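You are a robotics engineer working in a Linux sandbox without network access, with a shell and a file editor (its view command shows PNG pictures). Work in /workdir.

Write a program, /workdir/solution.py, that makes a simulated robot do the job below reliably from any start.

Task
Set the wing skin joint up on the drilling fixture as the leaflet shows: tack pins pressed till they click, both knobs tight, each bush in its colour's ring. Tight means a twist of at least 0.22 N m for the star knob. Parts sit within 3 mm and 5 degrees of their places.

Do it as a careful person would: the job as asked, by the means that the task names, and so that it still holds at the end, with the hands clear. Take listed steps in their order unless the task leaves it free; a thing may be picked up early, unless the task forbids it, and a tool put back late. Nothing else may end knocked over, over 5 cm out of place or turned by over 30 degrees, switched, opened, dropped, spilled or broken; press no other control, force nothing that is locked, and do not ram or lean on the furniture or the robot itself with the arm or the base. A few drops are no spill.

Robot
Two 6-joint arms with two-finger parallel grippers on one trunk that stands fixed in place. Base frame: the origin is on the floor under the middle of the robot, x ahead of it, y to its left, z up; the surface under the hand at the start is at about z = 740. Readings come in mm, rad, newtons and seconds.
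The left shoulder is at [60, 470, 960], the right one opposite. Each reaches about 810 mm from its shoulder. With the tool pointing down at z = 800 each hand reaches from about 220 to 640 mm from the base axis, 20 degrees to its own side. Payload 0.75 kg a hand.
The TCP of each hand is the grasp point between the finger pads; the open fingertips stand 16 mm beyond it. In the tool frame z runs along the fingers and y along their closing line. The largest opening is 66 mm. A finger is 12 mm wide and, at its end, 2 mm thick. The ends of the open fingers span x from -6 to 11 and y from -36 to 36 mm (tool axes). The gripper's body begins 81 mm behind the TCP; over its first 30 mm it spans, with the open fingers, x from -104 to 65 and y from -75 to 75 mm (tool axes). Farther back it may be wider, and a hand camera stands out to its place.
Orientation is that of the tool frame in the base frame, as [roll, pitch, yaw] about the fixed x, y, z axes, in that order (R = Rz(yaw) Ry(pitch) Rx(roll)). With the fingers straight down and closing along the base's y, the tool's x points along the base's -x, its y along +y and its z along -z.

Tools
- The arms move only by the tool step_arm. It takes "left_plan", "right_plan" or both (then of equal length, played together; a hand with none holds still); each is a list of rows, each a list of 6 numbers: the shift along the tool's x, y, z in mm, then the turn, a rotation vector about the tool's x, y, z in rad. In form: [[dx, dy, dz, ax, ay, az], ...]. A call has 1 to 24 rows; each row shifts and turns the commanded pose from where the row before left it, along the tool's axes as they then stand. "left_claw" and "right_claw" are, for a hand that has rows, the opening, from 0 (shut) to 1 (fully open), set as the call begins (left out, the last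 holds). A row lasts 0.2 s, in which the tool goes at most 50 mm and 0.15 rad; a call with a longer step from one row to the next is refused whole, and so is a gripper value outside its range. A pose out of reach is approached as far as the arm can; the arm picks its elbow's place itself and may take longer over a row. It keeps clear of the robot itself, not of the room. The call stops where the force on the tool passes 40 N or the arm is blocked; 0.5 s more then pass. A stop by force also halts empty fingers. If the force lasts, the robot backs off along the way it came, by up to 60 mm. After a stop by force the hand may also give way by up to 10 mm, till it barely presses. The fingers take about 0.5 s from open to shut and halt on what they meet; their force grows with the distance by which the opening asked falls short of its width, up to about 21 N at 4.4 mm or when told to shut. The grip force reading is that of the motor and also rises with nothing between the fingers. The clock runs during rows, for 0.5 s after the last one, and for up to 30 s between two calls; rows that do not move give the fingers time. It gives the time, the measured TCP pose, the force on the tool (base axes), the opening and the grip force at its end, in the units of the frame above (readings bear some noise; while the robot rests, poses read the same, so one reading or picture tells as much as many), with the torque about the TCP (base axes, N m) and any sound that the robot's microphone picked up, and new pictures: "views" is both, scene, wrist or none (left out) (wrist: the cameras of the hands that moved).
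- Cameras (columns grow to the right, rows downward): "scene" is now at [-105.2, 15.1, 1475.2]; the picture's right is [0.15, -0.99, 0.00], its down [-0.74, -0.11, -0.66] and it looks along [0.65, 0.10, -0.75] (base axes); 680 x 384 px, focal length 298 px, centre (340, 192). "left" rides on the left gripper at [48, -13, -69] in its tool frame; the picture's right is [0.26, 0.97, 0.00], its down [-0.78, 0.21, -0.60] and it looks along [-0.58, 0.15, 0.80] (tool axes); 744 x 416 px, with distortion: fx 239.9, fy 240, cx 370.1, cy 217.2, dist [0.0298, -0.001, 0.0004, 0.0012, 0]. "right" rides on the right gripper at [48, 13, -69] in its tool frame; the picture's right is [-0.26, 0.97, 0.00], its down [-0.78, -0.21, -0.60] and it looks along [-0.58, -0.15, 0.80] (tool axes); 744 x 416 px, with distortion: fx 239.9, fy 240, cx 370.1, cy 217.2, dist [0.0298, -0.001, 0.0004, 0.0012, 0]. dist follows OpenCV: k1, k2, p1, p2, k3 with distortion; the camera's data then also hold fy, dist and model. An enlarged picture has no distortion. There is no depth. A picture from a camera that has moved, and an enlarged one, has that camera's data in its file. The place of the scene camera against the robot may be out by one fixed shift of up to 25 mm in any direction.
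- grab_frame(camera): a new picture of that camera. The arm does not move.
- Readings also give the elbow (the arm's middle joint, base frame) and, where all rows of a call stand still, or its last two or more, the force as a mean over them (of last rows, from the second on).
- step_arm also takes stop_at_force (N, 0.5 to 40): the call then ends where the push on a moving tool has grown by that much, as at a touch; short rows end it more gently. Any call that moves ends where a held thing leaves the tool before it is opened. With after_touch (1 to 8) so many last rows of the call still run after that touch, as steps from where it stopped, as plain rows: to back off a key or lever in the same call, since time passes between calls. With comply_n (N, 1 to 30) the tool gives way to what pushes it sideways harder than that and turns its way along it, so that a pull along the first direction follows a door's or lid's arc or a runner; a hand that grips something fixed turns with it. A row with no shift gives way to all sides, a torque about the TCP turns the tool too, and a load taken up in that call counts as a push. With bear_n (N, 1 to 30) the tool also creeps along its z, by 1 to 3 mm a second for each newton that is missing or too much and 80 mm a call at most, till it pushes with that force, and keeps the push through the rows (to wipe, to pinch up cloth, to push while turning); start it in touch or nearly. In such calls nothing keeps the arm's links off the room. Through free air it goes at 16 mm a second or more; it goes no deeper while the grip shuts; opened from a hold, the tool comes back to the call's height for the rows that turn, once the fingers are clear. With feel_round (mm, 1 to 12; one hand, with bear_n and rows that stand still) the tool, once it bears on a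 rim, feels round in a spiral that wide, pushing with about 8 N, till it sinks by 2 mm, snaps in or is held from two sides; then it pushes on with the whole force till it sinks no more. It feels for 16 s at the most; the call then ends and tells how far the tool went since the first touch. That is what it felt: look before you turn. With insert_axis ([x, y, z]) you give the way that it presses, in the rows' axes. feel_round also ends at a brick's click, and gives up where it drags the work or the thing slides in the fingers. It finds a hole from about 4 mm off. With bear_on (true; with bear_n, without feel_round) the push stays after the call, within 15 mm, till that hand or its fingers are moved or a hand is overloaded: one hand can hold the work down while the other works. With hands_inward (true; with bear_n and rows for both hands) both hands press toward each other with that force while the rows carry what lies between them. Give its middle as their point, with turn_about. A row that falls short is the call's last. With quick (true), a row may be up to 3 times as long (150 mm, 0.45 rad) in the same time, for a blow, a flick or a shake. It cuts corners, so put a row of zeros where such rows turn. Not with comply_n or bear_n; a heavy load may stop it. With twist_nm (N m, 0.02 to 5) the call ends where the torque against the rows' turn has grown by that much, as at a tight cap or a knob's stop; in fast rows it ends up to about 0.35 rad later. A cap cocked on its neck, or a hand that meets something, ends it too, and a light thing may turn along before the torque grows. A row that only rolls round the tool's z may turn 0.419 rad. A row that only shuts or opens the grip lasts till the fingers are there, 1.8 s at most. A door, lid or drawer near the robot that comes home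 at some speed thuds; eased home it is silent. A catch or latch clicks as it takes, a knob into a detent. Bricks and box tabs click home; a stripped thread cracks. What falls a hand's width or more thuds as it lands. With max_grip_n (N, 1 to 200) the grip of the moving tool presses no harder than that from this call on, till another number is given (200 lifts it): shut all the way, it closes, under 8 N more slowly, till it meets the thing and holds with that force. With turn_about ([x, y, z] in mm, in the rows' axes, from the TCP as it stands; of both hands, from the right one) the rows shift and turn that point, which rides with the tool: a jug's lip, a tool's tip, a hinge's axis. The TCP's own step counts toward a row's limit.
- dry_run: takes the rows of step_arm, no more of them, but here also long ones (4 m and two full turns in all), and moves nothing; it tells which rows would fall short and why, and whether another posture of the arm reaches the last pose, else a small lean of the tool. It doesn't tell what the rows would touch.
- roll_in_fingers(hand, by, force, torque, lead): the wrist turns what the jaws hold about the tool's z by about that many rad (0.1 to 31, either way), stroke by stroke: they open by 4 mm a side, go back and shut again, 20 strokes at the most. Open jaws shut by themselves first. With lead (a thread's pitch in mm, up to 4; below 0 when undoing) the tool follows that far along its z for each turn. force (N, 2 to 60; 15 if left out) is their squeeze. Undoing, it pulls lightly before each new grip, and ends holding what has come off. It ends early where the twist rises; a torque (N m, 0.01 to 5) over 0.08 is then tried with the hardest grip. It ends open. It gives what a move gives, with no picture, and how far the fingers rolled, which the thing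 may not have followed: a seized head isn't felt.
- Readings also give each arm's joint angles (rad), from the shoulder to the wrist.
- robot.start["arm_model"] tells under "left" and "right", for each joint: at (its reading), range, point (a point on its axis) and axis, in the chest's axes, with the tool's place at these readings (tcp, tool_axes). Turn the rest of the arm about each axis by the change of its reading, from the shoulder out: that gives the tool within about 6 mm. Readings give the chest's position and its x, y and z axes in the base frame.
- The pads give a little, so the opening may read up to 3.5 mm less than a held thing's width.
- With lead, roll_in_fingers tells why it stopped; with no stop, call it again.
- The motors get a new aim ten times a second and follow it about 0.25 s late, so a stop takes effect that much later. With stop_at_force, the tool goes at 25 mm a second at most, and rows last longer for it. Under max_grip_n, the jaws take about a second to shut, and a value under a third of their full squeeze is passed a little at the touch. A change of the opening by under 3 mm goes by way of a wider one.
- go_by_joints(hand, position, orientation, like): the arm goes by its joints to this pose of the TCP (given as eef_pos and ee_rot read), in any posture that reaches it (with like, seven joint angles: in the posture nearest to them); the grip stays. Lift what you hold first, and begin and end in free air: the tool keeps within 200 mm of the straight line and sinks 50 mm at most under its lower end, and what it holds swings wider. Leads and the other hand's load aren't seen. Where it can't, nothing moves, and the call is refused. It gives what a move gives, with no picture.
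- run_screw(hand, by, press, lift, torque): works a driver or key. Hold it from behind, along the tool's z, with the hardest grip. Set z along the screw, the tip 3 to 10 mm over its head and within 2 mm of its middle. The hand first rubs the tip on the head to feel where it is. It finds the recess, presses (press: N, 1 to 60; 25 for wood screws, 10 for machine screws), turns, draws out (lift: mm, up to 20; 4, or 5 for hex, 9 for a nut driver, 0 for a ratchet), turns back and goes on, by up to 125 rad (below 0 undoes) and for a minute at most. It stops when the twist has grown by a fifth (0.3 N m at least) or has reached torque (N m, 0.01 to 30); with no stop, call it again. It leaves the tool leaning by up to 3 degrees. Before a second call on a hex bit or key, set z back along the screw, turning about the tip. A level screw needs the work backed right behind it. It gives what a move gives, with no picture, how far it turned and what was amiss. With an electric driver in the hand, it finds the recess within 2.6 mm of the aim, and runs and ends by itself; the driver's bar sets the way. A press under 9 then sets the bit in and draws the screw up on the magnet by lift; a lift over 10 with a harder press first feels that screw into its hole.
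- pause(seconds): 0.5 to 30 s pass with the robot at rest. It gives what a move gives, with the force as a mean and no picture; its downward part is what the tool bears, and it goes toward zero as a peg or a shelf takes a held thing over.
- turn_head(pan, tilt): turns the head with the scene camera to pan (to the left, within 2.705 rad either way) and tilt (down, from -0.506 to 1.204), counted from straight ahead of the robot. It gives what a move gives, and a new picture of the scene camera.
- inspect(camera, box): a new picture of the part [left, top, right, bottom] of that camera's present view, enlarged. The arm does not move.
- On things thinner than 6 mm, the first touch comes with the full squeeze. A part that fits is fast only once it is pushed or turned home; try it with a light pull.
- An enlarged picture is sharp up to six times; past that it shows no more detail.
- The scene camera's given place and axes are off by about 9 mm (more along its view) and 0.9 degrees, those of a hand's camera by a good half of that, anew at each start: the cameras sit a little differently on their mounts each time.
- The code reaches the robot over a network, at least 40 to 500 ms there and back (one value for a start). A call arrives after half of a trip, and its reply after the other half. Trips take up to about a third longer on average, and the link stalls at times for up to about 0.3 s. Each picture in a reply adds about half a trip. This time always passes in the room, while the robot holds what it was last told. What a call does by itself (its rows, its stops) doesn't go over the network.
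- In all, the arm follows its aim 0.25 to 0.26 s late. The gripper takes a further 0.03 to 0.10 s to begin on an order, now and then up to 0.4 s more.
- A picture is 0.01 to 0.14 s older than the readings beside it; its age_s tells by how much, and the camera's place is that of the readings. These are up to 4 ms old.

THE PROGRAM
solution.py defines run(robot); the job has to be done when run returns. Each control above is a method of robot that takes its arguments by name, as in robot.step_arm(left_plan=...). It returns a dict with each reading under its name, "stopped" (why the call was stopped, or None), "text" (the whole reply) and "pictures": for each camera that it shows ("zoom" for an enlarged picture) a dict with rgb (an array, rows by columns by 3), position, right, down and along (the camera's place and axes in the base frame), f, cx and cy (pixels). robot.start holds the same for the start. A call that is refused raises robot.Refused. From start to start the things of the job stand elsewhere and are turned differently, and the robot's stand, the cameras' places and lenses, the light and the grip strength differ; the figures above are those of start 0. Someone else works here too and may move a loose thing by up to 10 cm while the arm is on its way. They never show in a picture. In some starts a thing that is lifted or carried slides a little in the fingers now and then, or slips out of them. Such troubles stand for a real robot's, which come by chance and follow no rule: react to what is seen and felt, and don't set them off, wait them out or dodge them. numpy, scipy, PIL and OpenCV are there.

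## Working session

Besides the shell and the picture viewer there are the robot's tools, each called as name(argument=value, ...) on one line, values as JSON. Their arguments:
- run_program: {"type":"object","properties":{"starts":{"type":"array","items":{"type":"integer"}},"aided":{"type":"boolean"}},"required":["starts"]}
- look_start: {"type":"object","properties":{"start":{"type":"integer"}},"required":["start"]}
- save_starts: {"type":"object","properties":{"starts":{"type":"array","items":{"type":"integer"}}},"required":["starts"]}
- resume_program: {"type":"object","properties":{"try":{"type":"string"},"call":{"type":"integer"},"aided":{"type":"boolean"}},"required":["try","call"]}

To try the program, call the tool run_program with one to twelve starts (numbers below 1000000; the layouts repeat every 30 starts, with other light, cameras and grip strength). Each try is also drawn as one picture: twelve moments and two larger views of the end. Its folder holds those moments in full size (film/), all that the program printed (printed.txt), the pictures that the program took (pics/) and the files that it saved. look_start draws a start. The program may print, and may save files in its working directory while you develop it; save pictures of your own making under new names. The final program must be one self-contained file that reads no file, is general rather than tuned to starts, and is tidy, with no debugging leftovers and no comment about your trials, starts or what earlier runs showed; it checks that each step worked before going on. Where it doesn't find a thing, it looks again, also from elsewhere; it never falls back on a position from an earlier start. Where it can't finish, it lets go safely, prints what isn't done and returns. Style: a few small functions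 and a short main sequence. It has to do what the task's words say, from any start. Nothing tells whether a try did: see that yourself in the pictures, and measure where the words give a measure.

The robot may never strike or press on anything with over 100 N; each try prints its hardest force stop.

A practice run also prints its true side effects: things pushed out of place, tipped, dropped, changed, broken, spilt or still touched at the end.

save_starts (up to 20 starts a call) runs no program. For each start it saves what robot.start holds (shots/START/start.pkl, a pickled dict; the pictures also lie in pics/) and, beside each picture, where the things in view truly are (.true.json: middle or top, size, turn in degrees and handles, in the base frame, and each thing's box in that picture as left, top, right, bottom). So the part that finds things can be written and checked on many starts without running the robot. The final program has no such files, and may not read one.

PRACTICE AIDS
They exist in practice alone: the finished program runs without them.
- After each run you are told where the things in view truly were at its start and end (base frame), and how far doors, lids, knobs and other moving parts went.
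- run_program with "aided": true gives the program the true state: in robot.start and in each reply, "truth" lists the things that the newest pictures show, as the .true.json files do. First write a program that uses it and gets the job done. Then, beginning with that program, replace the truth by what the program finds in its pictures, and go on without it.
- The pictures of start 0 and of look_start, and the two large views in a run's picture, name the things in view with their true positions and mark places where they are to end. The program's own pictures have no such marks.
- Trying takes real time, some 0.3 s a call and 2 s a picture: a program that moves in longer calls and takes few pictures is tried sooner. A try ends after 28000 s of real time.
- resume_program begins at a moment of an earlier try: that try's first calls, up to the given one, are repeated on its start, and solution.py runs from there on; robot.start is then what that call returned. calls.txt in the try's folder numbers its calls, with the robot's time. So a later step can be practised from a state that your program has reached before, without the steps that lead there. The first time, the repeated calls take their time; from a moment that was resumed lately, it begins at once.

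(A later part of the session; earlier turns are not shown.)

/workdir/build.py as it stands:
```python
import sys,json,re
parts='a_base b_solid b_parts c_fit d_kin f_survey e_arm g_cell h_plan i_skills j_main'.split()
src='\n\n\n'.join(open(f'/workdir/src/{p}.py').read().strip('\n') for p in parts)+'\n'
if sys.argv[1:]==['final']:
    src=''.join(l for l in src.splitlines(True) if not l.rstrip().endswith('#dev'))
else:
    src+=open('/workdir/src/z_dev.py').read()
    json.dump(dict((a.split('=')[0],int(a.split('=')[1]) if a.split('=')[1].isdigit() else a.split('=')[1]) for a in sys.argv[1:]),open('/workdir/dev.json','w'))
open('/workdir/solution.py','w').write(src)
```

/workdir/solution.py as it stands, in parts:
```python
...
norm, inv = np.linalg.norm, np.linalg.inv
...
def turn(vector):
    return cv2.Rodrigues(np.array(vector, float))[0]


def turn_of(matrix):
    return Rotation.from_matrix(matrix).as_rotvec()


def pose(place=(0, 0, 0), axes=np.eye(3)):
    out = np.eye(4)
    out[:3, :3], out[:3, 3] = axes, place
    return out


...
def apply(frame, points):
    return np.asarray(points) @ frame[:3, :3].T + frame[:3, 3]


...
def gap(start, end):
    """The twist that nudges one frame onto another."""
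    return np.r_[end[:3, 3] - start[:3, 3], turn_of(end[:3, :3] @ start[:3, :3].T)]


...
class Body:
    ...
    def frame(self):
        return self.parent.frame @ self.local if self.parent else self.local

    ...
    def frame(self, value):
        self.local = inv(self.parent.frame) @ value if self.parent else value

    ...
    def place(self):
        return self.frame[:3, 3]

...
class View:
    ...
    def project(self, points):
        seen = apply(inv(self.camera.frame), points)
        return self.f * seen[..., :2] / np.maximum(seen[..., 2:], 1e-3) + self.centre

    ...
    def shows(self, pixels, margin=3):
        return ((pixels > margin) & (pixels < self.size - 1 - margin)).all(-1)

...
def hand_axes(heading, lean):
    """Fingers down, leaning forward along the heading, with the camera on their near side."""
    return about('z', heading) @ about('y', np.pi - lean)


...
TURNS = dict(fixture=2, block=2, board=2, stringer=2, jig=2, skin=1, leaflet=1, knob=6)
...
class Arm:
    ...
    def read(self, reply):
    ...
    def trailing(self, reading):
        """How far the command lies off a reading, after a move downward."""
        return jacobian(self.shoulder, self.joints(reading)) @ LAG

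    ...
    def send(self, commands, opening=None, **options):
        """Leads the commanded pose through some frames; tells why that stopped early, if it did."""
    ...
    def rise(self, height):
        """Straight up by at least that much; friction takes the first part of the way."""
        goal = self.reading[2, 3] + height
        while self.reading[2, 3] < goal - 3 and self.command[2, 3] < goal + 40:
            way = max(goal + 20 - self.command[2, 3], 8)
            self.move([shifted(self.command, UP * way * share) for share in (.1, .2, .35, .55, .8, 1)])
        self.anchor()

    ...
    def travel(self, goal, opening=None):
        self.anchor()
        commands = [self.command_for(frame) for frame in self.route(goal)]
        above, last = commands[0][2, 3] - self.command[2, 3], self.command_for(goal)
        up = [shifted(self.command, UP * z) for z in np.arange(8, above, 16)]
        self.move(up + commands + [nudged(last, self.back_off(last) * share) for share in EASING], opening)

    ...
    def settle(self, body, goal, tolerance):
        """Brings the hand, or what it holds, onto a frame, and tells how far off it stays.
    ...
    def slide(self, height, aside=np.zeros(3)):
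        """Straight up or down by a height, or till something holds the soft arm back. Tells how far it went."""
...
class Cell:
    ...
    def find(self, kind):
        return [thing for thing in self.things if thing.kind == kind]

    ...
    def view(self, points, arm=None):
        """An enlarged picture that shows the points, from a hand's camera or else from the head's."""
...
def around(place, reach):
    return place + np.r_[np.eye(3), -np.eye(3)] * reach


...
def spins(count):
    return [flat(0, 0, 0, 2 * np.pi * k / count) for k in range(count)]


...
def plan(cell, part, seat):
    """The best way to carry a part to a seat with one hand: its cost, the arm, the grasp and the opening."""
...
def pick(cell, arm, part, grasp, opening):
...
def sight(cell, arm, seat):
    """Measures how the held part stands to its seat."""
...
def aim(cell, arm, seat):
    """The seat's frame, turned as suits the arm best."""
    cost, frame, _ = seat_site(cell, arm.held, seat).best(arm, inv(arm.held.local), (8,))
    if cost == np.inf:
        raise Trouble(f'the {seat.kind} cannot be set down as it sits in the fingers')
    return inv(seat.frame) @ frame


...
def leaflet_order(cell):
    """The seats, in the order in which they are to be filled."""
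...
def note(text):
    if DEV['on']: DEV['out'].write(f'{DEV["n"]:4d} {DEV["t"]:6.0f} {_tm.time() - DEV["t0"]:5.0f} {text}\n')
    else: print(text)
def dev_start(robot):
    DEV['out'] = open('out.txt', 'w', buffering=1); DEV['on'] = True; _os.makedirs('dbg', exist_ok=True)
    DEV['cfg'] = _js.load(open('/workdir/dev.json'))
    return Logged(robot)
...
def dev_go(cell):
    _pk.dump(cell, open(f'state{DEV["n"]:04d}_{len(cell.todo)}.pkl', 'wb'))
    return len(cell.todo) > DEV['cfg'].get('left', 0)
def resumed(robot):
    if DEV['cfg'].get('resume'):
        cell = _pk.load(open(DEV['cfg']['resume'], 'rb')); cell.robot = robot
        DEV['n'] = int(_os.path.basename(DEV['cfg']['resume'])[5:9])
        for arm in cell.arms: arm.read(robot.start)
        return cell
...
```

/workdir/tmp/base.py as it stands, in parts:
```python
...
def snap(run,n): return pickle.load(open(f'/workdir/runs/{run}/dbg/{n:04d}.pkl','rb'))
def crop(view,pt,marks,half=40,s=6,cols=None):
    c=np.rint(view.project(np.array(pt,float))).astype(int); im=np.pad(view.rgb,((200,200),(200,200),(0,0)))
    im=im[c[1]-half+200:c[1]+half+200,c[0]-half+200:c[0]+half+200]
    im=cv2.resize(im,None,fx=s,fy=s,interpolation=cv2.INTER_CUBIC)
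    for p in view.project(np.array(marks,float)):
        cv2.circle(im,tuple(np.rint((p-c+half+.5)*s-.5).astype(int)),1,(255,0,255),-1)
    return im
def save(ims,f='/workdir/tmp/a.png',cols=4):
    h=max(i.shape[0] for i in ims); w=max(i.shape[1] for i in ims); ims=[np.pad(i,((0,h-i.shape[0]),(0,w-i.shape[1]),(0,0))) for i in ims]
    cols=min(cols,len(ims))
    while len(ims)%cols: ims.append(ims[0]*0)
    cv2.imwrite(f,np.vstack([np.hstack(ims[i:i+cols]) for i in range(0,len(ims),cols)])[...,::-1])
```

```bash
cd /workdir && cat src/g_cell.py src/h_plan.py src/i_skills.py src/j_main.py src/z_dev.py
```

```text
# ---------------------------------------------------------------- looking

class Cell:
    """The robot, and what is known of the things on the bench."""

    def __init__(self, robot):
        self.robot, self.things, self.placed, self.eye = robot, [], [], Body('camera')
        self.arms = [Arm(self, 'left', 1), Arm(self, 'right', -1)]

    def call(self, control, **arguments):
        self.reply = getattr(self.robot, control)(**arguments)
        for arm in self.arms:
            arm.read(self.reply)
        return self.reply

    def find(self, kind):
        return [thing for thing in self.things if thing.kind == kind]

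    def scene(self, without=None):
        return self.things + [body for arm in self.arms for body in arm.fingers + ([arm.hand] + arm.links) * (arm is not without)]

    def view(self, points, arm=None):
        """An enlarged picture that shows the points, from a hand's camera or else from the head's."""
        name, camera, lens = (arm.name, arm.camera, arm.lens) if arm else ('scene', self.eye, self.lens)
        seen = apply(inv(camera.frame), points)
        pixels = lens['f'] * seen[:, :2] / np.maximum(seen[:, 2:], 20) + (lens['cx'], lens['cy'])
        size = np.array(lens['rgb'].shape[1::-1])
        half = np.clip((np.ptp(pixels, axis=0) / size).max() / 2, 1 / 12, .45) * size
        middle = np.clip((pixels.min(0) + pixels.max(0)) / 2, half, size - half)
        box = np.r_[middle - half, middle + half].astype(int).tolist()
        return View(self.robot.inspect(camera=name, box=box)['pictures']['zoom'], camera)

    def bench_views(self):
        return [self.view([(x, y + side * 270, TABLE) for x in (215, 900) for side in SIDES]) for y in (480, 0, -480)]

    def look(self, arm, points, bodies, free=(), from_head=False):
        """Fits the hand's true frame, and those of the free bodies, to new pictures."""
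        views = [self.view(points, arm)] + ([self.view(points)] if from_head else [])
        free = {arm.hand: arm.prior(), **dict(free), **({self.eye: loose(.3, .04)} if from_head else {})}
        snapshot(self, views, bodies, free)  #dev
        fit = Fit(views, bodies, self.scene(), free)
        show(fit)  #dev
        return fit


def around(place, reach):
    return place + np.r_[np.eye(3), -np.eye(3)] * reach


def park(cell, *arms):
    for arm in arms or cell.arms:
        if norm(arm.hand.place - arm.home[:3, 3]) > 60:
            arm.travel(arm.home)


def find_missing(cell, views, kinds):
    """Adds to the known things what the views show of those that are missing."""
    for kind in kinds:
        while len(cell.find(kind)) < WANTED[kind]:
            middle = cell.things[0].place[1] if cell.things else 0
            score, body = search_bench(kind, views, cell.scene(), np.array([(220, middle - 630), (860, middle + 630)]))
            note(f'find {kind} {score:.2f} {body and body.place.round(1)}')  #dev
            if score < .3:
                break
            cell.things.append(body)


def survey(cell):
    """Finds everything on the bench; the parts' known sizes correct the head camera's tilt and height."""
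    cell.lens = cell.call('turn_head', pan=0, tilt=.88)['pictures']['scene']
    cell.eye.frame = camera_frame(cell.lens)
    views = cell.bench_views()
    for kinds in (['fixture'], list(WANTED)[:6]):
        find_missing(cell, views, kinds)
        Fit(views, cell.things, cell.scene(), {cell.eye: loose((0, 0, 12), (.8, .8, 0)),
                                              **{thing: on_bench(thing, 10, 1) for thing in cell.things}},
            2 if len(kinds) == 1 else 0)
    find_missing(cell, views, WANTED)


def calibrate_camera(cell, arm):
    """Finds a hand camera's place on the hand from its sight of the fingers."""
    prior = loose(3, .5)
    for opening in (WIDEST, 24):
        arm.grip(opening)
        fit = Fit([cell.view(around(arm.hand.place, 45), arm)], arm.fingers, arm.fingers, {arm.camera: prior})
        show(fit)  #dev
        prior = np.linalg.cholesky(fit.spread(arm.camera))


def calibrate_arm(cell, arm):
    """Learns an arm's errors from its sight of the fixture in several postures."""
    fixture, good = cell.things[0], 0
    for y, z, heading, lean in ((130, 130, .9, .3), (90, 110, 1.55, .5), (170, 110, .1, 0), (60, 110, .7, .75),
                                (150, 150, 1.2, .1), (120, 120, .5, .3)):
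        arm.travel(pose(fixture.place + (-50, y * arm.side, z), hand_axes(-heading * arm.side, lean)), WIDEST)
        fit = cell.look(arm, around(fixture.place, 200), cell.things[:6])
        if fit.support()[0] > .5:
            arm.learn(fit)
            good += 1
        else:
            fit.undo()
        if good == 4:
            return
    raise Trouble(f'the {arm.name} camera does not make the fixture out')


# ---------------------------------------------------------------- choosing an arm and a grasp

EASY = 10
GRIPS = dict(board=((0, 0, 10), 50), skin=((0, 12, 13), 4), stringer=((0, 0, 13), 4), jig=((0, 0, 8.5), 58),
             pin=((0, 0, 40), 12.8), spacer=((0, 0, 13), 22), knob=((0, 0, 18), 33),
             **{colour: ((0, 0, 38), 20) for colour in BUSHES})


class Seat:
    """Where a part belongs, on a support or on the bench, and how far above that it starts to go in."""

    def __init__(self, kind, support, local, entry):
        self.kind, self.support, self.local, self.entry = kind, support, local, entry

    @property
    def frame(self):
        return self.support.frame @ self.local if self.support else self.local


def spins(count):
    return [flat(0, 0, 0, 2 * np.pi * k / count) for k in range(count)]


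def grasps(kind):
    """Frames of the hand in the part's, each with how awkward it is."""
    for heading in (0, np.pi)[:1 + (kind == 'skin')]:
        for back in (0, 15, 30, 45) if kind == 'skin' else (0,):
            for lean in np.radians(np.arange(0, 56, 5)):
                place = np.add(GRIPS[kind][0], (-back * np.cos(heading), 0, 0))
                yield (lean / .5) ** 2 + (back / 10) ** 2, pose(place, hand_axes(heading, lean)) @ pose(-PINCH)


def strain(arm, hand):
    """How awkward a frame of the hand is for the arm."""
    if joints_for(arm.shoulder, hand)[1] > STRETCH + 25:
        return np.inf
    reading = nudged(hand, -arm.effects(hand) @ arm.errors)
    (q, low), (_, high) = (joints_for(arm.shoulder, shifted(reading, UP * z)) for z in (0, 60))
    if max(low, high) > STRETCH or (q < LOWEST).any() or (q > HIGHEST).any():
        return np.inf
    return (max(low - 550, 0) / 16) ** 2 + (.3 / q[4]) ** 2 + (q[3] / 1.5) ** 2 + (q[5] / 2) ** 4


class Site:
    """The room for a hand around a part, where it is or where it is to be."""

    def __init__(self, cell, part, frame, count):
        others = [thing for thing in cell.things if thing is not part]
        self.frames, self.width = [frame @ spin for spin in spins(count)], GRIPS[part.kind][1]
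        self.for_fingers = Relief(others, frame[:3, 3], 170, 1.)
        self.for_palm = Relief(others + [Body(part.kind, frame)], frame[:3, 3], 330, 3.)

    def crowding(self, hand, opening):
        fingers = apply(hand, np.concatenate([outline_of(('finger', side), 4) + (0, side * opening / 2, 0) for side in SIDES]))
        palm = apply(hand, outline_of('palm', 10))
        return (sum(cost for margin, cost in ((1, np.inf), (3, 6), (6, 2)) if self.for_fingers.clearance(fingers, margin) < .5)
                + sum(cost for margin, cost in ((3, np.inf), (9, 4), (18, 1)) if self.for_palm.clearance(palm, margin) < margin))

    def best(self, arm, grasp, gaps=(16, 9)):
        """The least cost of a grasp here, with the part's frame and the opening for it."""
        best = np.inf, None, None
        for cost, frame in sorted(((strain(arm, frame @ grasp), frame) for frame in self.frames), key=lambda found: found[0]):
            for rank, extra in enumerate(gaps):
                if cost + rank < best[0]:
                    opening = min(self.width + extra, WIDEST)
                    best = min(best, (cost + rank + self.crowding(frame @ grasp, opening), frame, opening),
                               key=lambda found: found[0])
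        return best


def seat_site(cell, part, seat):
    return Site(cell, part, seat.frame, TURNS[part.kind] if part.kind in LONG else 24)


def plan(cell, part, seat):
    """The best way to carry a part to a seat with one hand: its cost, the arm, the grasp and the opening."""
    source, target = Site(cell, part, part.frame, TURNS.get(part.kind, 24)), seat_site(cell, part, seat)
    best = np.inf, None, None, None
    for (cost, grasp), arm in itertools.product(grasps(part.kind), cell.arms):
        if cost < best[0]:
            taking, frame, opening = source.best(arm, grasp)
            if cost + taking < best[0]:
                best = min(best, (cost + taking + target.best(arm, grasp, (8,))[0], arm, inv(part.frame) @ frame @ grasp, opening),
                           key=lambda found: found[0])
    return best


def free_spots(cell, part):
    """Clear places on the bench for a part, beginning in front of the fixture, where both arms reach best."""
    relief, (x, y, z) = Relief([thing for thing in cell.things if thing is not part]), cell.things[0].place
    spots = [flat(x - back, y + side, z, np.radians(yaw)) for back in (165, 135, 60, -20) for side in range(-480, 481, 40)
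             for yaw in ((90, -90, 45, -45, 0, 180) if part.kind in LONG else (0,))[::1 + (TURNS.get(part.kind) == 2)]]
    spots = [spot for spot in spots if relief.clearance(apply(spot, outline_of(part.kind, 12)), 28) > -8]
    return sorted(spots, key=lambda spot: norm(spot[:2, 3] - (x - 200, 0)))


def stop_over(cell, part, seat):
    """The cost and the seat of a place where a part can change hands or grasps. A pin has to stand in a spacer."""
    spacers = [spacer for spacer in cell.find('spacer') if spacer not in cell.placed]
    if part.kind == 'pin':
        holders = spacers + [Body('spacer', spot) for spot in free_spots(cell, spacers[0])]
        stops = [Seat('pin', holder, flat(0, 0, 10), 14) for holder in holders]
    else:
        stops = [Seat(part.kind, None, spot, 0) for spot in free_spots(cell, part)]
    best, start = (np.inf, None), part.frame
    for stop in stops[:60]:
        cost = plan(cell, part, stop)[0]
        if cost < best[0]:
            part.frame = stop.frame
            best = min(best, (cost + plan(cell, part, seat)[0], stop), key=lambda found: found[0])
            part.frame = start
        if best[0] < EASY:
            break
    return best


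# ---------------------------------------------------------------- taking and setting down

def focus(body, frame):
    """Points that a picture has to take in to show a part at a frame, and what is next to it."""
    reach = LONG.get(body.kind, 0) + 15
    return np.r_[around(frame[:3, 3] + UP * 15, 48), apply(frame, [(-reach, 0, 0), (reach, 0, 0)])]


def pick(cell, arm, part, grasp, opening):
    hand = part.frame @ grasp
    above = part.outline()[:, 2].max() - hand[2, 3] + 22
    arm.travel(shifted(hand, UP * (above + 10)), opening)
    prior = loose((1.5, 1.5, .3), (1.5, 1.5, 0)) if part.kind == 'pin' else on_bench(part, 1.5, 1 if part.kind in LONG else 5)
    fit = cell.look(arm, focus(part, part.frame), [part], {part: prior})
    if fit.support(part)[0] < .4:
        fit.undo()
        raise Trouble(f'the {part.kind} is not where it was')
    arm.learn(fit)
    hand = part.frame @ grasp
    arm.settle(arm.hand, shifted(hand, UP * above), 1.)
    arm.slide(hand[2, 3] - arm.hand.place[2])
    note(f'pick miss {gap(arm.hand.frame, hand).round(3)}')  #dev
    if arm.hand.place[2] - hand[2, 3] > 4:
        raise Trouble(f'the fingers met something above the {part.kind}')
    arm.grip(0)
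    note(f'pick width {arm.width} miss {gap(arm.hand.frame, hand).round(3)}')  #dev
    if not -4.5 < arm.width - GRIPS[part.kind][1] < 4:
        raise Trouble(f'the fingers missed the {part.kind}')
    part.attach(arm.hand)
    arm.held = part
    part.local = shifted(part.local, (0, -apply(part.local, GRIPS[part.kind][0])[1], 0))


def in_hand(arm, shift, pitch):
    """The prior of the held part: the jaws fix it across, but it may sit higher, or turned between them."""
    return loose((shift, .5, shift), (1.5, pitch, 1.5), arm.hand.frame[:3, :3], apply(arm.hand.frame, PINCH) - arm.held.place)


def sight(cell, arm, seat):
    """Measures how the held part stands to its seat."""
    part = arm.held
    near = [thing for thing in [cell.things[0]] + cell.placed if seat.support]
    free = {seat.support: on_bench(seat.support, .3, .1)} if seat.support in cell.placed else {}
    for shift, pitch in ((1.2, 2), (4, 10)):
        fit = cell.look(arm, focus(part, shifted(part.frame, -UP * 12)), [part] + near,
                        {part: in_hand(arm, shift, pitch), **free}, from_head=True)
        if fit.support(part)[0] > .45:
            arm.learn(fit)
            note(f'in hand {gap(fit.first[part], part.local).round(3)} hand {gap(fit.first[arm.hand], arm.hand.frame).round(3)}')  #dev
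            return
        fit.undo()
    raise Trouble(f'the {part.kind} is not seen in the fingers')


def aim(cell, arm, seat):
    """The seat's frame, turned as suits the arm best."""
    cost, frame, _ = seat_site(cell, arm.held, seat).best(arm, inv(arm.held.local), (8,))
    if cost == np.inf:
        raise Trouble(f'the {seat.kind} cannot be set down as it sits in the fingers')
    return inv(seat.frame) @ frame


def insert(cell, arm, seat):
    part = arm.held
    spin = aim(cell, arm, seat)
    arm.travel(shifted(seat.frame @ spin, UP * (seat.entry + 12)) @ inv(part.local))
    for _ in range(5):
        sight(cell, arm, seat)
        goal = seat.frame @ spin
        arm.settle(part, shifted(goal, UP * (seat.entry + 3)), .6 if seat.support else 3)
        arm.sink(part.place[2] - goal[2, 3] + 10)
        note(f'insert miss {gap(part.frame, goal).round(3)} F {arm.force}')  #dev
        if part.place[2] - goal[2, 3] < 2.5:
            return
        dev_look(cell, arm, seat)  #dev
        arm.send([arm.command] * 2, bear_n=9, feel_round=4, insert_axis=(-arm.hand.frame[2, :3]).tolist())
        note(f'felt miss {gap(part.frame, goal).round(3)} F {arm.force}')  #dev
        arm.sink(part.place[2] - goal[2, 3] + 6, 8)
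        note(f'insert miss {gap(part.frame, goal).round(3)} F {arm.force}')  #dev
        if part.place[2] - goal[2, 3] < 2.5:
            return
        dev_look(cell, arm, seat)  #dev
        arm.rise(goal[2, 3] + seat.entry + 15 - part.place[2])
    raise Trouble(f'the {part.kind} does not go in')


def release(cell, arm, seat):
    part = arm.held
    arm.held = None
    part.attach(None)
    arm.grip(GRIPS[part.kind][1] + 8)
    part.frame = min((seat.frame @ spin for spin in spins(TURNS[part.kind] if part.kind in LONG else 72)),
                     key=lambda frame: norm(gap(frame, part.frame)[3:]))
    arm.rise(part.outline()[:, 2].max() - arm.hand.place[2] + 30)
    fit = cell.look(arm, focus(part, part.frame), [part, cell.things[0]] + cell.placed, {part: loose(1.5, 1 if part.kind in LONG else 3)})
    note(f'released {part.kind} off {gap(fit.first[part], part.frame).round(3)}')  #dev
    arm.learn(fit)


def press(cell, arm, seat):
    for k in range(6):
        arm.move([shifted(arm.command, -UP * z) for z in (2, 4, 6, 8, 8)])
        note(f'press {gap(arm.held.frame, seat.frame)[:3].round(2)} lead {gap(arm.reading, arm.command)[:3].round(1)} F {arm.force}')  #dev
        if 'click' in cell.reply['text']:
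            break
    dev_look(cell, arm, seat)  #dev
    arm.move([shifted(arm.command, UP * z * (k + 1)) for z in (4, 8)])


def carry(cell, part, seat, way):
    cost, arm, grasp, opening = way
    note(f'==== {seat.kind} {part.place.round()} -> {seat.frame[:3, 3].round()} cost {cost:.1f} {arm and (arm.name, np.degrees(np.arccos(-grasp[2, 2] * .9999)).round(), opening)}')  #dev
    if cost == np.inf:
        raise Trouble(f'the {part.kind} is out of reach')
    park(cell, cell.arms[arm.side > 0])
    pick(cell, arm, part, grasp, opening)
    insert(cell, arm, seat)
    if part.kind == 'pin' and seat.support.kind == 'fixture':
        press(cell, arm, seat)
    release(cell, arm, seat)


# ---------------------------------------------------------------- the job

def far_first(seats):
    return sorted(seats, key=lambda seat: -norm(seat.frame[:2, 3] - (60, -470)))


def leaflet_order(cell):
    """The seats, in the order in which they are to be filled."""
    fixture, stringer, jig = (cell.find(kind)[0] for kind in ('fixture', 'stringer', 'jig'))
    return ([Seat('board', fixture, flat(0, 0, 12), 16),
             Seat('skin', fixture, flat(0, 38, 28), 11), Seat('skin', fixture, flat(0, -38, 28, np.pi), 11),
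             Seat('stringer', fixture, flat(0, 0, 32), 58)]
            + far_first([Seat('pin', fixture, flat(100 * x, 21 * y, 22), 14) for x, y in CORNERS])
            + [Seat('spacer', fixture, flat(155 * x, 0, 36), 54) for x in SIDES]
            + [Seat('jig', fixture, flat(0, 0, 60), 30)]
            + [Seat('knob', fixture, flat(155 * x, 0, 72), 18) for x in SIDES]
            + [Seat(colour, jig, flat(x, y, -17), 29) for x, y, colour in RINGS])


def fill(cell, seat):
    """Brings the handiest loose part of the kind to a seat, with a stop on the way if one hand cannot do it well."""
    loose_parts = [part for part in cell.find(seat.kind) if part not in cell.placed]
    way, part = min(((plan(cell, part, seat), part) for part in loose_parts), key=lambda found: found[0][0])
    if way[0] > EASY + 5:
        cost, stop = stop_over(cell, part, seat)
        note(f'direct {way[0]:.1f} stop-over {cost:.1f}')  #dev
        if cost + 5 < way[0]:
            if stop.support and stop.support not in cell.things:
                stop.support = fill(cell, Seat('spacer', None, stop.support.frame, 0))
            carry(cell, part, stop, plan(cell, part, stop))
            way = plan(cell, part, seat)
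    carry(cell, part, seat, way)
    return part


def prepare(robot):
    cell = Cell(robot)
    for arm in cell.arms:
        arm.travel(arm.home)
        calibrate_camera(cell, arm)
    survey(cell)
    for arm in cell.arms[::-1]:
        calibrate_arm(cell, arm)
        if arm.side < 0:
            park(cell, arm)
    cell.todo = leaflet_order(cell)
    return cell


def run(robot):
    robot = dev_start(robot)  #dev
    cell = resumed(robot) or prepare(robot)
    while cell.todo and dev_go(cell):
        cell.placed.append(fill(cell, cell.todo[0]))
        cell.todo.pop(0)


# ---- development aids
import pickle as _pk, time as _tm, sys as _sys, types as _ty, os as _os, json as _js
np.set_printoptions(precision=3, suppress=True, linewidth=200)
_m = _sys.modules['sol'] = _ty.ModuleType('sol')
for _n, _c in list(globals().items()):
    if isinstance(_c, type) and _c.__module__ == Body.__module__ and _n != 'Body':
        setattr(_m, _n, _c)
_m.Body = Body
for _c in list(vars(_m).values()):
    if isinstance(_c, type): _c.__module__ = 'sol'
Cell.__getstate__ = lambda self: {k: v for k, v in self.__dict__.items() if k not in ('robot', 'reply')}
View.__getstate__ = lambda self: {k: v for k, v in self.__dict__.items() if k not in ('smooth', 'masks')}
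def _set(self, d):
    self.__dict__.update(d); self.smooth = cv2.GaussianBlur(self.rgb.astype(np.float32), (0, 0), .8)
View.__setstate__ = _set
DEV = dict(n=0, t=0, t0=_tm.time(), on=False, cfg={})
class Logged:
    def __init__(self, robot):
        self.r = robot; self.Refused = robot.Refused; self.start = robot.start; self.f = open('log.pkl', 'wb')
    def __getattr__(self, name):
        def call(**kw):
            DEV['n'] += 1
            rep = getattr(self.r, name)(**kw)
            DEV['t'] = rep.get('time_s', DEV['t'])
            _pk.dump((name, kw, {k: v for k, v in rep.items() if k != 'pictures'}, DEV['n']), self.f); self.f.flush()
            if rep.get('stopped'): note(f'   stopped: {rep["stopped"][:110]}')
            extra = [l for l in rep['text'].split('\n') if not l.startswith(('left_', 'right_', 'time_s', 'chest', 'head pan', 'stopped')) and 'joints allow' not in l]
            if extra and name not in ('inspect', 'turn_head'): note(f'   text: {" / ".join(extra)[:300]}')
            return rep
        return call
def note(text):
    if DEV['on']: DEV['out'].write(f'{DEV["n"]:4d} {DEV["t"]:6.0f} {_tm.time() - DEV["t0"]:5.0f} {text}\n')
    else: print(text)
def dev_start(robot):
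    DEV['out'] = open('out.txt', 'w', buffering=1); DEV['on'] = True; _os.makedirs('dbg', exist_ok=True)
    DEV['cfg'] = _js.load(open('/workdir/dev.json'))
    return Logged(robot)
def overlay(fit, k=0, s=1):
    e = fit.edges[k]; im = cv2.resize(e.view.rgb, None, fx=s, fy=s, interpolation=cv2.INTER_CUBIC)
    for p, ok in zip(e.pixels, fit.found[fit.source == k]):
        cv2.circle(im, tuple(np.rint(((p + .5) * s - .5) * 8).astype(int)), 8, (0, 255, 0) if ok else (255, 0, 255), -1, cv2.LINE_AA, 3)
    return im
def show(fit):
    note('look ' + ' '.join(f'{str(b.kind)[:8]} {fit.support(b)[0]:.2f}/{fit.support(b)[1]}' for b in fit.bodies if (fit.owner == b).any()) + f' |x| {norm(fit.x):.1f}')
    if DEV['on']:
        ims = [cv2.resize(overlay(fit, k), (744, 417)) for k in range(len(fit.views))]
        cv2.imwrite(f'dbg/{DEV["n"]:04d}.jpg', np.hstack(ims)[..., ::-1], [1, 92])
def snapshot(cell, *more):
    if DEV['on']: _pk.dump((cell, *more), open(f'dbg/{DEV["n"]:04d}.pkl', 'wb'))
def dev_go(cell):
    _pk.dump(cell, open(f'state{DEV["n"]:04d}_{len(cell.todo)}.pkl', 'wb'))
    return len(cell.todo) > DEV['cfg'].get('left', 0)
def resumed(robot):
    if DEV['cfg'].get('resume'):
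        cell = _pk.load(open(DEV['cfg']['resume'], 'rb')); cell.robot = robot
        DEV['n'] = int(_os.path.basename(DEV['cfg']['resume'])[5:9])
        for arm in cell.arms: arm.read(robot.start)
        return cell
def dev_look(cell, arm, seat):
    part = arm.held
    fit = cell.look(arm, focus(part, part.frame), [part, cell.things[0]] + cell.placed, {part: in_hand(arm, 2, 5)}, from_head=True)
    g = min((gap(part.frame, seat.frame @ s) for s in spins(72)), key=lambda g: norm(g[3:]))
    note(f'   devlook miss {g[:3].round(1)} {(g[3:] * 1e3).round()} in hand {gap(fit.first[part], part.local).round(3)}'); fit.undo()
```

View /workdir/start0/pics/000_scene.png

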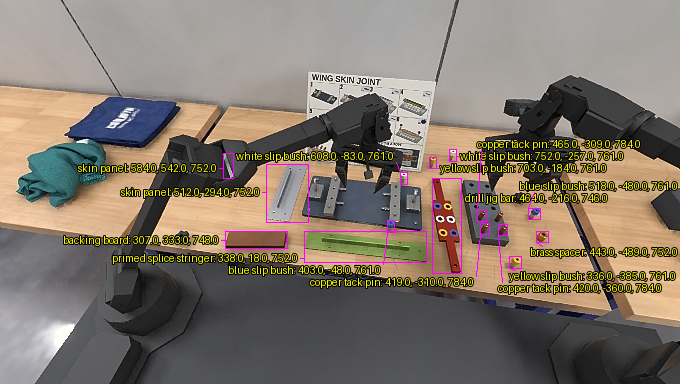

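```bash
cd /workdir && ls runs | tail -30 && cat tmp/base.py tmp/m.py tmp/lg.py && ls runs/014_start3/dbg | tr '\n' ' ' && cat runs/014_start3/out.txt | cut -c1-150 | sed -n '1,200p' | grep -v settle | tail -50
```

```text
002_start1
003_start0
004_start1
004_start10
004_start2
004_start3
004_start4
004_start5
004_start6
004_start7
004_start8
004_start9
005_start0
005_start1
005_start3
006_start0
007_start1
007_start2
008_start1
009_start1
010_start1
010_start2
011_start2
012_start2
013_start2
013_start3
014_start2
014_start3
015_start3
016_start3
import sys,time,pickle,glob; sys.path.insert(0,'/workdir')
exec(open('/workdir/solution.py').read())
def snap(run,n): return pickle.load(open(f'/workdir/runs/{run}/dbg/{n:04d}.pkl','rb'))
def crop(view,pt,marks,half=40,s=6,cols=None):
    c=np.rint(view.project(np.array(pt,float))).astype(int); im=np.pad(view.rgb,((200,200),(200,200),(0,0)))
    im=im[c[1]-half+200:c[1]+half+200,c[0]-half+200:c[0]+half+200]
    im=cv2.resize(im,None,fx=s,fy=s,interpolation=cv2.INTER_CUBIC)
    for p in view.project(np.array(marks,float)):
        cv2.circle(im,tuple(np.rint((p-c+half+.5)*s-.5).astype(int)),1,(255,0,255),-1)
    return im
def save(ims,f='/workdir/tmp/a.png',cols=4):
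    h=max(i.shape[0] for i in ims); w=max(i.shape[1] for i in ims); ims=[np.pad(i,((0,h-i.shape[0]),(0,w-i.shape[1]),(0,0))) for i in ims]
    cols=min(cols,len(ims))
    while len(ims)%cols: ims.append(ims[0]*0)
    cv2.imwrite(f,np.vstack([np.hstack(ims[i:i+cols]) for i in range(0,len(ims),cols)])[...,::-1])
import cv2,sys,numpy as np
# usage: m.py out cols width files...
out,cols,w=sys.argv[1],int(sys.argv[2]),int(sys.argv[3]); ims=[]
for f in sys.argv[4:]:
    im=cv2.imread(f); im=cv2.resize(im,(w,int(w*im.shape[0]/im.shape[1])),interpolation=cv2.INTER_AREA if im.shape[1]>w else cv2.INTER_CUBIC)
    cv2.putText(im,f.split('/')[-1][:9],(3,13),0,.45,(0,255,255),1); ims.append(im)
h=max(i.shape[0] for i in ims); ims=[np.pad(i,((0,h-i.shape[0]),(0,0),(0,0))) for i in ims]
while len(ims)%cols: ims.append(ims[0]*0)
cv2.imwrite(out,np.vstack([np.hstack(ims[i:i+cols]) for i in range(0,len(ims),cols)]))
import pickle,sys,numpy as np
np.set_printoptions(precision=1,suppress=True,linewidth=200)
f=open(f'/workdir/runs/{sys.argv[1]}/log.pkl','rb'); a,b=int(sys.argv[2]),int(sys.argv[3])
while True:
    try: name,kw,rep,n=pickle.load(f)
    except EOFError: break
    if a<=n<=b and name!='inspect':
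        for s in ('left','right'):
            if s+'_plan' in kw or kw.get('hand')==s:
                print(n,name,s,len(kw.get(s+'_plan',[])),{k:v for k,v in kw.items() if 'plan' not in k and k not in('like','position','orientation')},rep[s+'_eef_pos'],'w',rep[s+'_grip_width'],'gf',rep[s+'_gripper_force'],'F',rep[s+'_ft_force'],'M',rep[s+'_wrist_torque'])
                if len(sys.argv)>4: print(np.array(kw.get(s+'_plan',[[0]*6]))*np.repeat((1,1e3),3))
0005.jpg 0007.jpg 0012.jpg 0014.jpg 0021.jpg 0021.pkl 0024.jpg 0024.pkl 0027.jpg 0027.pkl 0030.jpg 0030.pkl 0035.jpg 0035.pkl 0038.jpg 0038.pkl 0041.jpg 0041.pkl 0044.jpg 0044.pkl 0048.jpg 0048.pkl 0060.jpg 0060.pkl 0070.jpg 0070.pkl 0076.jpg 0076.pkl 0079.jpg 0079.pkl 0087.jpg 0087.pkl 0095.jpg 0095.pkl 0098.jpg 0098.pkl 0106.jpg 0106.pkl 0119.jpg 0119.pkl 0122.jpg 0122.pkl 0131.jpg 0131.pkl 0142.jpg 0142.pkl 0146.jpg 0146.pkl   44    134   104 look fixture 0.87/441 jig 0.98/192 skin 1.00/14 |x| 0.8
  44    134   104 ==== board [309. 327. 740.] -> [492.  42. 752.] cost 4.1 ('left', np.float64(25.0), 66)
  48    148   111 look board 0.98/122 |x| 1.0
  55    173   120 pick miss [ 0.922  0.301  0.019 -0.004  0.005 -0.004]
  56    174   121 pick width 49.8 miss [ 0.918  0.378  0.024 -0.004  0.008 -0.004]
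  60    184   129 look board 0.80/259 fixture 0.82/893 |x| 5.1
  60    184   129 in hand [ 1.874  0.162  5.568 -0.007 -0.003 -0.004] hand [ 0.491  1.092  0.587  0.002  0.003 -0.   ]
  68    208   142 insert miss [-0.777  2.004 -7.016  0.005  0.004 -0.006] F [-8.2  7.   6.3]
  70    208   145 look board 0.83/277 fixture 0.82/908 |x| 2.0
  70    208   145    devlook miss [-1.   3.6 -7.5] [97.  1. -5.] in hand [-1.227 -0.077  0.746  0.003 -0.092 -0.002]
  71    222   152    stopped: stopped in row 2 (left hand): it sank and bears again, or is held from two sides; the commanded pose is now th
  71    222   152    text: the left tool went since the first touch: [-1.9, 3.0, -10.9]
  71    222   152 felt miss [-0.008  0.621  3.643  0.051  0.034 -0.013] F [-0.2  1.3  0. ]
  72    224   153 insert miss [-0.008  0.621  3.643  0.051  0.034 -0.013] F [ 3.5 -2.6  2.4]
  76    229   157 look board 0.98/108 fixture 0.93/278 |x| 1.1
  76    229   157 released board off [-0.393 -0.002 -0.708  0.001  0.001  0.   ]
  76    229   157 ==== skin [518. 305. 740.] -> [454.  42. 768.] cost 0.7 ('left', np.float64(10.0), 21)
  79    238   162 look skin 0.96/199 |x| 2.7
  82    246   165 pick miss [-0.033  0.153 -0.998 -0.011  0.002  0.001]
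  83    248   166 pick width 4.1 miss [ 0.354  0.234 -0.5   -0.01   0.003  0.   ]
  87    256   174 look skin 0.86/475 fixture 0.84/575 board 0.97/65 |x| 2.0
  87    256   174 in hand [ 0.708  0.258 -0.403  0.009 -0.018  0.   ] hand [-0.266 -0.766 -0.234 -0.001 -0.003  0.001]
  91    269   181 insert miss [-0.44   0.731  0.416  0.011 -0.001 -0.002] F [-3.9  5.5 12.8]
  95    276   186 look skin 0.97/160 fixture 0.90/97 board 0.97/35 |x| 1.5
  95    276   186 released skin off [-0.439 -0.564 -0.108 -0.003  0.017 -0.   ]
  95    276   186 ==== skin [588. 548. 740.] -> [530.  42. 768.] cost 9.6 ('left', np.float64(30.0), 21)
  98    286   193 look skin 0.92/206 |x| 2.1
 101    294   196 pick miss [ 1.634  0.986  0.385 -0.004 -0.007  0.001]
 102    296   197 pick width 3.7 miss [ 1.475  0.77   0.614 -0.01  -0.008  0.003]
 106    305   206 look skin 0.91/445 fixture 0.78/205 board 0.40/2 skin 0.90/342 |x| 3.5
 106    305   206 in hand [ 0.327  1.292  0.67  -0.008 -0.008  0.001] hand [-0.068  0.823  1.055 -0.004  0.    -0.005]
 114    334   225 insert miss [-0.962  0.674  1.078 -0.     0.001  0.001] F [-3.   3.8  6.9]
 119    343   232 look skin 0.96/158 fixture 0.96/53 skin 0.71/92 |x| 2.0
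 119    343   232 released skin off [ 0.395 -1.13  -1.644 -0.013 -0.002 -0.004]
 119    343   232 ==== stringer [305.  46. 740.] -> [492.  42. 772.] cost 2.1 ('left', np.float64(25.0), 20)
 122    351   238 look stringer 0.73/199 |x| 2.6
 126    363   243 pick miss [ 2.728 -0.435  0.364 -0.007 -0.01  -0.001]
 127    365   244 pick width 3.7 miss [ 1.102 -0.087  0.089 -0.004 -0.003 -0.003]
 131    372   252 look stringer 0.89/571 fixture 0.82/182 skin 0.91/326 skin 0.88/91 |x| 3.6
 131    372   253 in hand [-1.191  0.058  1.395 -0.005 -0.017 -0.003] hand [ 1.492 -0.8   -0.673 -0.009  0.005 -0.004]
 140    401   269 insert miss [ -0.812   1.012 -38.574   0.007   0.006   0.005] F [-4.4  5.4  6.8]
 142    401   273 look stringer 0.88/558 fixture 0.81/150 skin 0.89/304 skin 0.92/131 |x| 1.9
 142    401   273    devlook miss [ -0.5   0.1 -38.3] [-85.   4.   2.] in hand [ 1.203 -0.08  -0.527  0.001  0.09  -0.002]
 143    416   281    stopped: stopped in row 2 (left hand): it sank and bears again, or is held from two sides; the commanded pose is now th
 143    416   281    text: the left tool went since the first touch: [1.2, -0.9, -4.1]
 143    416   281 felt miss [ -1.582   2.112 -34.363   0.013  -0.012   0.005] F [11.  -6.9  3.7]
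 144    418   282 insert miss [ -1.651   2.196 -34.086   0.017  -0.01    0.006] F [-5.6  7.   7.1]
 146    418   285 look stringer 0.89/559 fixture 0.82/155 skin 0.90/386 skin 0.83/134 |x| 2.8
 146    418   285    devlook miss [ -1.4   0.1 -35.4] [-83. -18.   1.] in hand [ 1.595 -0.157 -2.406  0.004  0.1   -0.006]
 148    424   288    stopped: stopped in row 6 (left hand): the held thing left the tool; the commanded pose is now the measured one
```

```bash
cd /workdir && export OMP_NUM_THREADS=1 OPENBLAS_NUM_THREADS=1 && cat > tmp/st.py <<'E'
exec(open('/workdir/tmp/base.py').read())
ims=[]
for run,n in (('014_start3',60),('014_start3',76),('014_start3',95),('014_start3',119),('014_start3',131),('014_start3',142)):
    cell,views,bodies,free=snap(run,n)
    fx=cell.things[0]
    v=views[0]
    for x in (-155,155):
        p=apply(fx.frame,(x,0,84)); d=norm(p-v.camera.place)
        if v.shows(v.project(p),10) and d<200:
            h=int(12*v.f/d)
            print(run,n,x,round(d),h)
            ims.append(cv2.resize(crop(v,p,[p+1000],h,4),(300,300)))
save(ims)
E
python tmp/st.py; cat runs/016_start3/out.txt | cut -c1-170 | tail -30; tail -60 solution.py | head -5
```

```text
 242    612   219 settle stringer off 3.96 miss [ -3.7   1.2 -13.2] [16. 19.  1.]
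 243    616   222 settle stringer off 1.85 miss [-1.2  1.2 -9.7] [15. 13.  1.]
 244    621   225 settle stringer off 2.14 miss [-1.3  0.7 -7.8] [13. 14. -4.]
 245    625   227 settle stringer off 0.66 miss [ 0.2 -0.5 -1.3] [9. 6. 1.]
 247    625   230 look stringer 0.90/590 fixture 0.85/211 skin 0.93/324 skin 0.88/100 |x| 2.7
 247    625   230 in hand [ 0.414  0.026  0.051 -0.002  0.002 -0.   ] hand [ 0.195 -0.071 -1.011 -0.002  0.002  0.001]
 247    625   230 @ #### hover 7 pred l 0.5 s 0.2 | l 0.7 s [-0.2  0.3] z [62.5 59.6] F [ 5.5 -4.   1.5]
 250    628   235 look stringer 0.91/590 fixture 0.88/175 skin 0.93/336 skin 0.94/94 |x| 1.6
 250    628   235 in hand [ 0.281 -0.033 -0.191  0.001  0.001  0.001] hand [ 0.222  0.079 -0.272 -0.001  0.    -0.001]
 250    628   235 @ in pred l -0.6 s -0.3 | l -0.2 s [-0.1 -0.8] z [56.6 52.5] F [ 3.  -1.2  0.7]
 253    632   240 look stringer 0.91/607 fixture 0.89/234 skin 0.90/281 skin 0.91/101 |x| 4.8
 253    632   240 in hand [-1.425  0.028  0.588  0.001 -0.05   0.   ] hand [-0.673  0.033  1.208  0.004 -0.     0.003]
 253    632   240 @ up pred l 1.4 s 4.8 | l 0.0 s [6.8 4.1] z [71.1 58.8] F [-6.3  5.3 -7.2]
 256    635   244 look stringer 0.91/599 fixture 0.88/293 skin 0.95/242 skin 0.87/106 |x| 2.1
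 256    635   244 in hand [-0.075  0.006  0.047  0.    -0.003 -0.001] hand [-0.148 -0.086  0.583  0.001 -0.002 -0.   ]
 256    635   244 @ up pred l 1.2 s 5.4 | l 1.1 s [5.5 5.3] z [86.  76.2] F [ 4.1 -4.1 -8.1]
 256    635   244 settle stringer off 5.70 miss [  5.4  -1.1 -20.1] [ 31. -23.   1.]
 257    641   247 settle stringer off 6.63 miss [ -5.9   0.2 -18.8] [30. 22. -5.]
 258    645   249 settle stringer off 2.27 miss [-0.7  1.6 -9.7] [ 9. 13. -6.]
 259    649   252 settle stringer off 1.35 miss [-0.2  1.2 -6.9] [13. 10.  3.]
 260    654   254 settle stringer off 0.87 miss [-0.  -0.8 -1.6] [8. 5. 2.]
 262    654   257 look stringer 0.89/593 fixture 0.84/205 skin 0.93/323 skin 0.89/101 |x| 3.1
 262    654   257 in hand [ 0.426 -0.024 -0.049 -0.001  0.003 -0.001] hand [ 0.595 -0.064 -1.04  -0.004  0.003 -0.002]
 262    654   257 @ #### hover 8 pred l 0.8 s -0.0 | l 1.0 s [-0.2 -0.9] z [62.8 60.1] F [-1.3  2.  -1.6]
 265    657   262 look stringer 0.92/596 fixture 0.85/176 skin 0.92/332 skin 0.93/91 |x| 2.2
 265    657   262 in hand [ 0.106 -0.001 -0.083 -0.001  0.001 -0.   ] hand [ 0.285 -0.134 -0.351 -0.003  0.001 -0.002]
 265    657   262 @ in pred l 0.2 s -0.8 | l 0.1 s [-0.4 -1.7] z [55.7 51.8] F [ 2.  -2.2  1.1]
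 268    660   267 look stringer 0.90/595 fixture 0.80/195 skin 0.91/290 skin 0.89/93 |x| 3.3
 268    660   267 in hand [-0.613 -0.053  0.142  0.    -0.016  0.004] hand [ 0.752  0.015  0.659 -0.003  0.001 -0.001]
 268    660   267 @ up pred l 2.8 s 4.2 | l 2.2 s [6.1 1. ] z [63.6 60.6] F [-4.5  3.3 -5.8]
_m = _sys.modules['sol'] = _ty.ModuleType('sol')
for _n, _c in list(globals().items()):
    if isinstance(_c, type) and _c.__module__ == Body.__module__ and _n != 'Body':
        setattr(_m, _n, _c)
_m.Body = BodyTraceback (most recent call last):
  File "/workdir/tmp/st.py", line 13, in <module>
    save(ims)
    ~~~~^^^^^
  File "<string>", line 12, in save
ValueError: max() iterable argument is empty
```

```bash
cd /workdir && export OMP_NUM_THREADS=1 OPENBLAS_NUM_THREADS=1 && python build.py resume=/workdir/runs/014_start3/state0119_16.pkl && cat >> solution.py <<'E'

def run(robot):
    robot = dev_start(robot)
    cell = resumed(robot)
    arm = cell.arms[0]
    fx = cell.things[0]
    def closeup(p, name, reach=14):
        v = cell.view(around(p, reach), arm); cv2.imwrite(f'dbg/{name}.png', v.rgb[..., ::-1])
    p = apply(fx.frame, (-155, 0, 84))
    arm.travel(pose(p + (8, 0, 34), hand_axes(-.8, .9)), 66)
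    closeup(p, 'stud'); closeup(p, 'stud2', 50)
    st = cell.find('stringer')[0]
    p = apply(st.frame, (155, 0, 3))
    if p[1] < st.place[1]: p = apply(st.frame, (-155, 0, 3))
    arm.travel(pose(p + (10, -10, 34), hand_axes(-.8, .3)), 66)
    closeup(p, 'hole'); closeup(p, 'hole2', 50)
E
```

```text
(no output)
```

resume_program(try="014_start3", call=119)

```text
start 3: the program ran to its end; ended at 350 s after 8 calls; force stops 0; side effects: none; picture: runs/017_start3/film.png
truly, at the start (base frame, mm): backing board middle [316.0, 325.0, 748.0], turned -87.0 degrees; skin panel middle [525.0, 303.0, 752.0], turned 154.0 degrees; skin panel middle [595.0, 546.0, 752.0], turned 1.0 degrees; primed splice stringer middle [312.0, 43.0, 752.0], turned -85.0 degrees; drill jig bar middle [466.0, -216.0, 746.0], turned 0.0 degrees; blue slip bush middle [575.0, -476.0, 761.0], turned -38.0 degrees; blue slip bush middle [369.0, -277.0, 761.0], turned -102.0 degrees; yellow slip bush middle [685.0, -168.0, 761.0], turned -92.0 degrees; yellow slip bush middle [708.0, -374.0, 761.0], turned 111.0 degrees; white slip bush middle [284.0, -359.0, 761.0], turned 116.0 degrees; white slip bush middle [590.0, -156.0, 761.0], turned 28.0 degrees; brass spacer middle [403.0, -69.0, 752.0], turned -118.0 degrees; brass spacer middle [282.0, -277.0, 752.0], turned 67.0 degrees; copper tack pin middle [423.0, -320.0, 784.0], turned -90.0 degrees; copper tack pin middle [423.0, -370.0, 784.0], turned -90.0 degrees; copper tack pin middle [469.0, -320.0, 784.0], turned -90.0 degrees
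truly, at the end (base frame, mm): backing board middle [499.0, 40.0, 760.0], turned -90.0 degrees; skin panel middle [461.0, 40.0, 780.0], turned 90.0 degrees; skin panel middle [538.0, 40.0, 780.0], turned -90.0 degrees; primed splice stringer middle [312.0, 43.0, 752.0], turned -85.0 degrees; drill jig bar middle [466.0, -216.0, 746.0], turned 0.0 degrees; blue slip bush middle [575.0, -476.0, 761.0], turned -38.0 degrees; blue slip bush middle [369.0, -277.0, 761.0], turned -102.0 degrees; yellow slip bush middle [685.0, -168.0, 761.0], turned -92.0 degrees; yellow slip bush middle [708.0, -374.0, 761.0], turned 111.0 degrees; white slip bush middle [284.0, -359.0, 761.0], turned 116.0 degrees; white slip bush middle [590.0, -156.0, 761.0], turned 28.0 degrees; brass spacer middle [403.0, -69.0, 752.0], turned -118.0 degrees; brass spacer middle [282.0, -277.0, 752.0], turned 67.0 degrees; copper tack pin middle [423.0, -320.0, 784.0], turned -90.0 degrees; copper tack pin middle [423.0, -370.0, 784.0], turned -90.0 degrees; copper tack pin middle [469.0, -320.0, 784.0], turned -90.0 degrees
```

```bash
cd /workdir && python tmp/m.py tmp/a.png 2 700 runs/017_start3/dbg/{stud,stud2,hole,hole2}.png
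```

```text
(no output)
```

View /workdir/tmp/a.png

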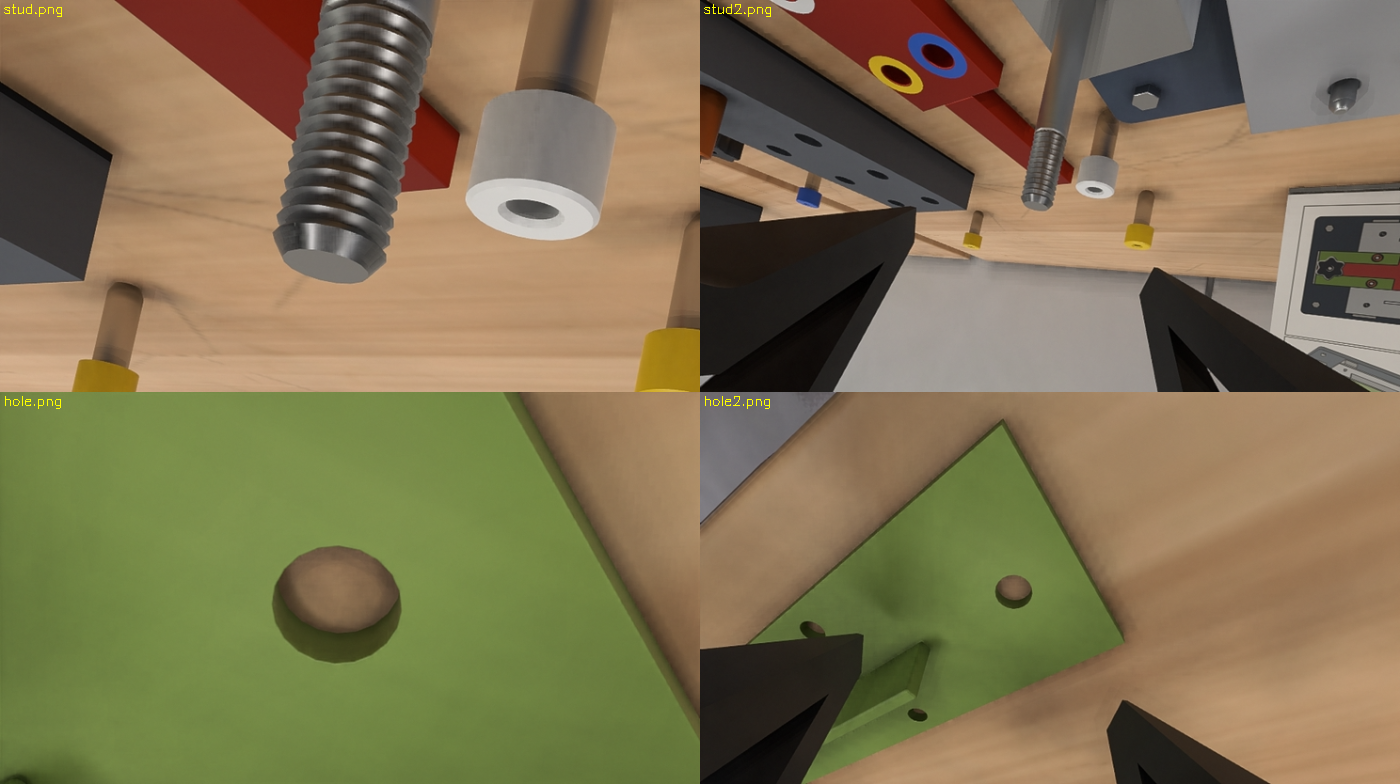

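```bash
cd /workdir && ls -t tmp | head -8 && cat > tmp/xh.py <<'E'

def ends(part, goal):
    return apply(inv(goal) @ part.frame, [(-155, 0, 0), (155, 0, 0)])

def report(cell, arm, seat, spin, tag):
    part = arm.held
    before = ends(part, seat.frame @ spin)
    sight(cell, arm, seat)
    e = ends(part, seat.frame @ spin) - [(-155, 0, 0), (155, 0, 0)]
    roll = turn_of((inv(seat.frame @ spin) @ part.frame)[:3, :3])[0]
    lead = (gap(arm.reading, arm.command) - arm.trailing(arm.reading))[:3] @ (seat.frame @ spin)[:3, :3]
    note(f'@ {tag} s {e[:, 0].round(1)} l {e[:, 1].round(1)} z {e[:, 2].round(1)} pred z {before[:, 2].round(1)} roll {roll:.2f} lead {lead.round(1)} F {(arm.force @ (seat.frame @ spin)[:3, :3]).round(1)}')
    return e

def snap_placed(cell):
    for part, seat in zip(cell.placed, leaflet_order(cell)):
        part.frame = min((seat.frame @ spin for spin in spins(TURNS[part.kind])), key=lambda frame: norm(gap(frame, part.frame)[3:]))
E
cat > tmp/x1.py <<'E'

def run(robot):
    robot = dev_start(robot)
    cell = resumed(robot); snap_placed(cell)
    seat = cell.todo[0]; seat.entry = 56
    part = cell.find('stringer')[0]
    cost, arm, grasp, opening = plan(cell, part, seat)
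    pick(cell, arm, part, grasp, opening)
    arm.rise(20)
    spin = aim(cell, arm, seat)
    goal = seat.frame @ spin
    ROLL = .3 * np.sign(goal[0, 1])
    def at(z, roll): return goal @ pose((0, 0, z), turn((roll, 0, 0)))
    arm.travel(at(74, ROLL) @ inv(part.local))
    report(cell, arm, seat, spin, 'hover')
    dev_go(cell)
    arm.settle(part, at(62, ROLL), .8)
    report(cell, arm, seat, spin, 'hover')
    arm.settle(part, at(62, ROLL), .8)
    arm.slide(-16)
    report(cell, arm, seat, spin, 'down')
    dev_go(cell)
    arm.send([arm.command] * 2, bear_n=9, feel_round=3, insert_axis=(-arm.hand.frame[2, :3]).tolist())
    report(cell, arm, seat, spin, 'felt')
    dev_go(cell)
E
python build.py resume=/workdir/runs/014_start3/state0119_16.pkl && cat tmp/xh.py tmp/x1.py >> solution.py
```

```text
a.png
st.py
t.py
dim2.py
a.jpg
base.py
lg.py
o2.txt
```

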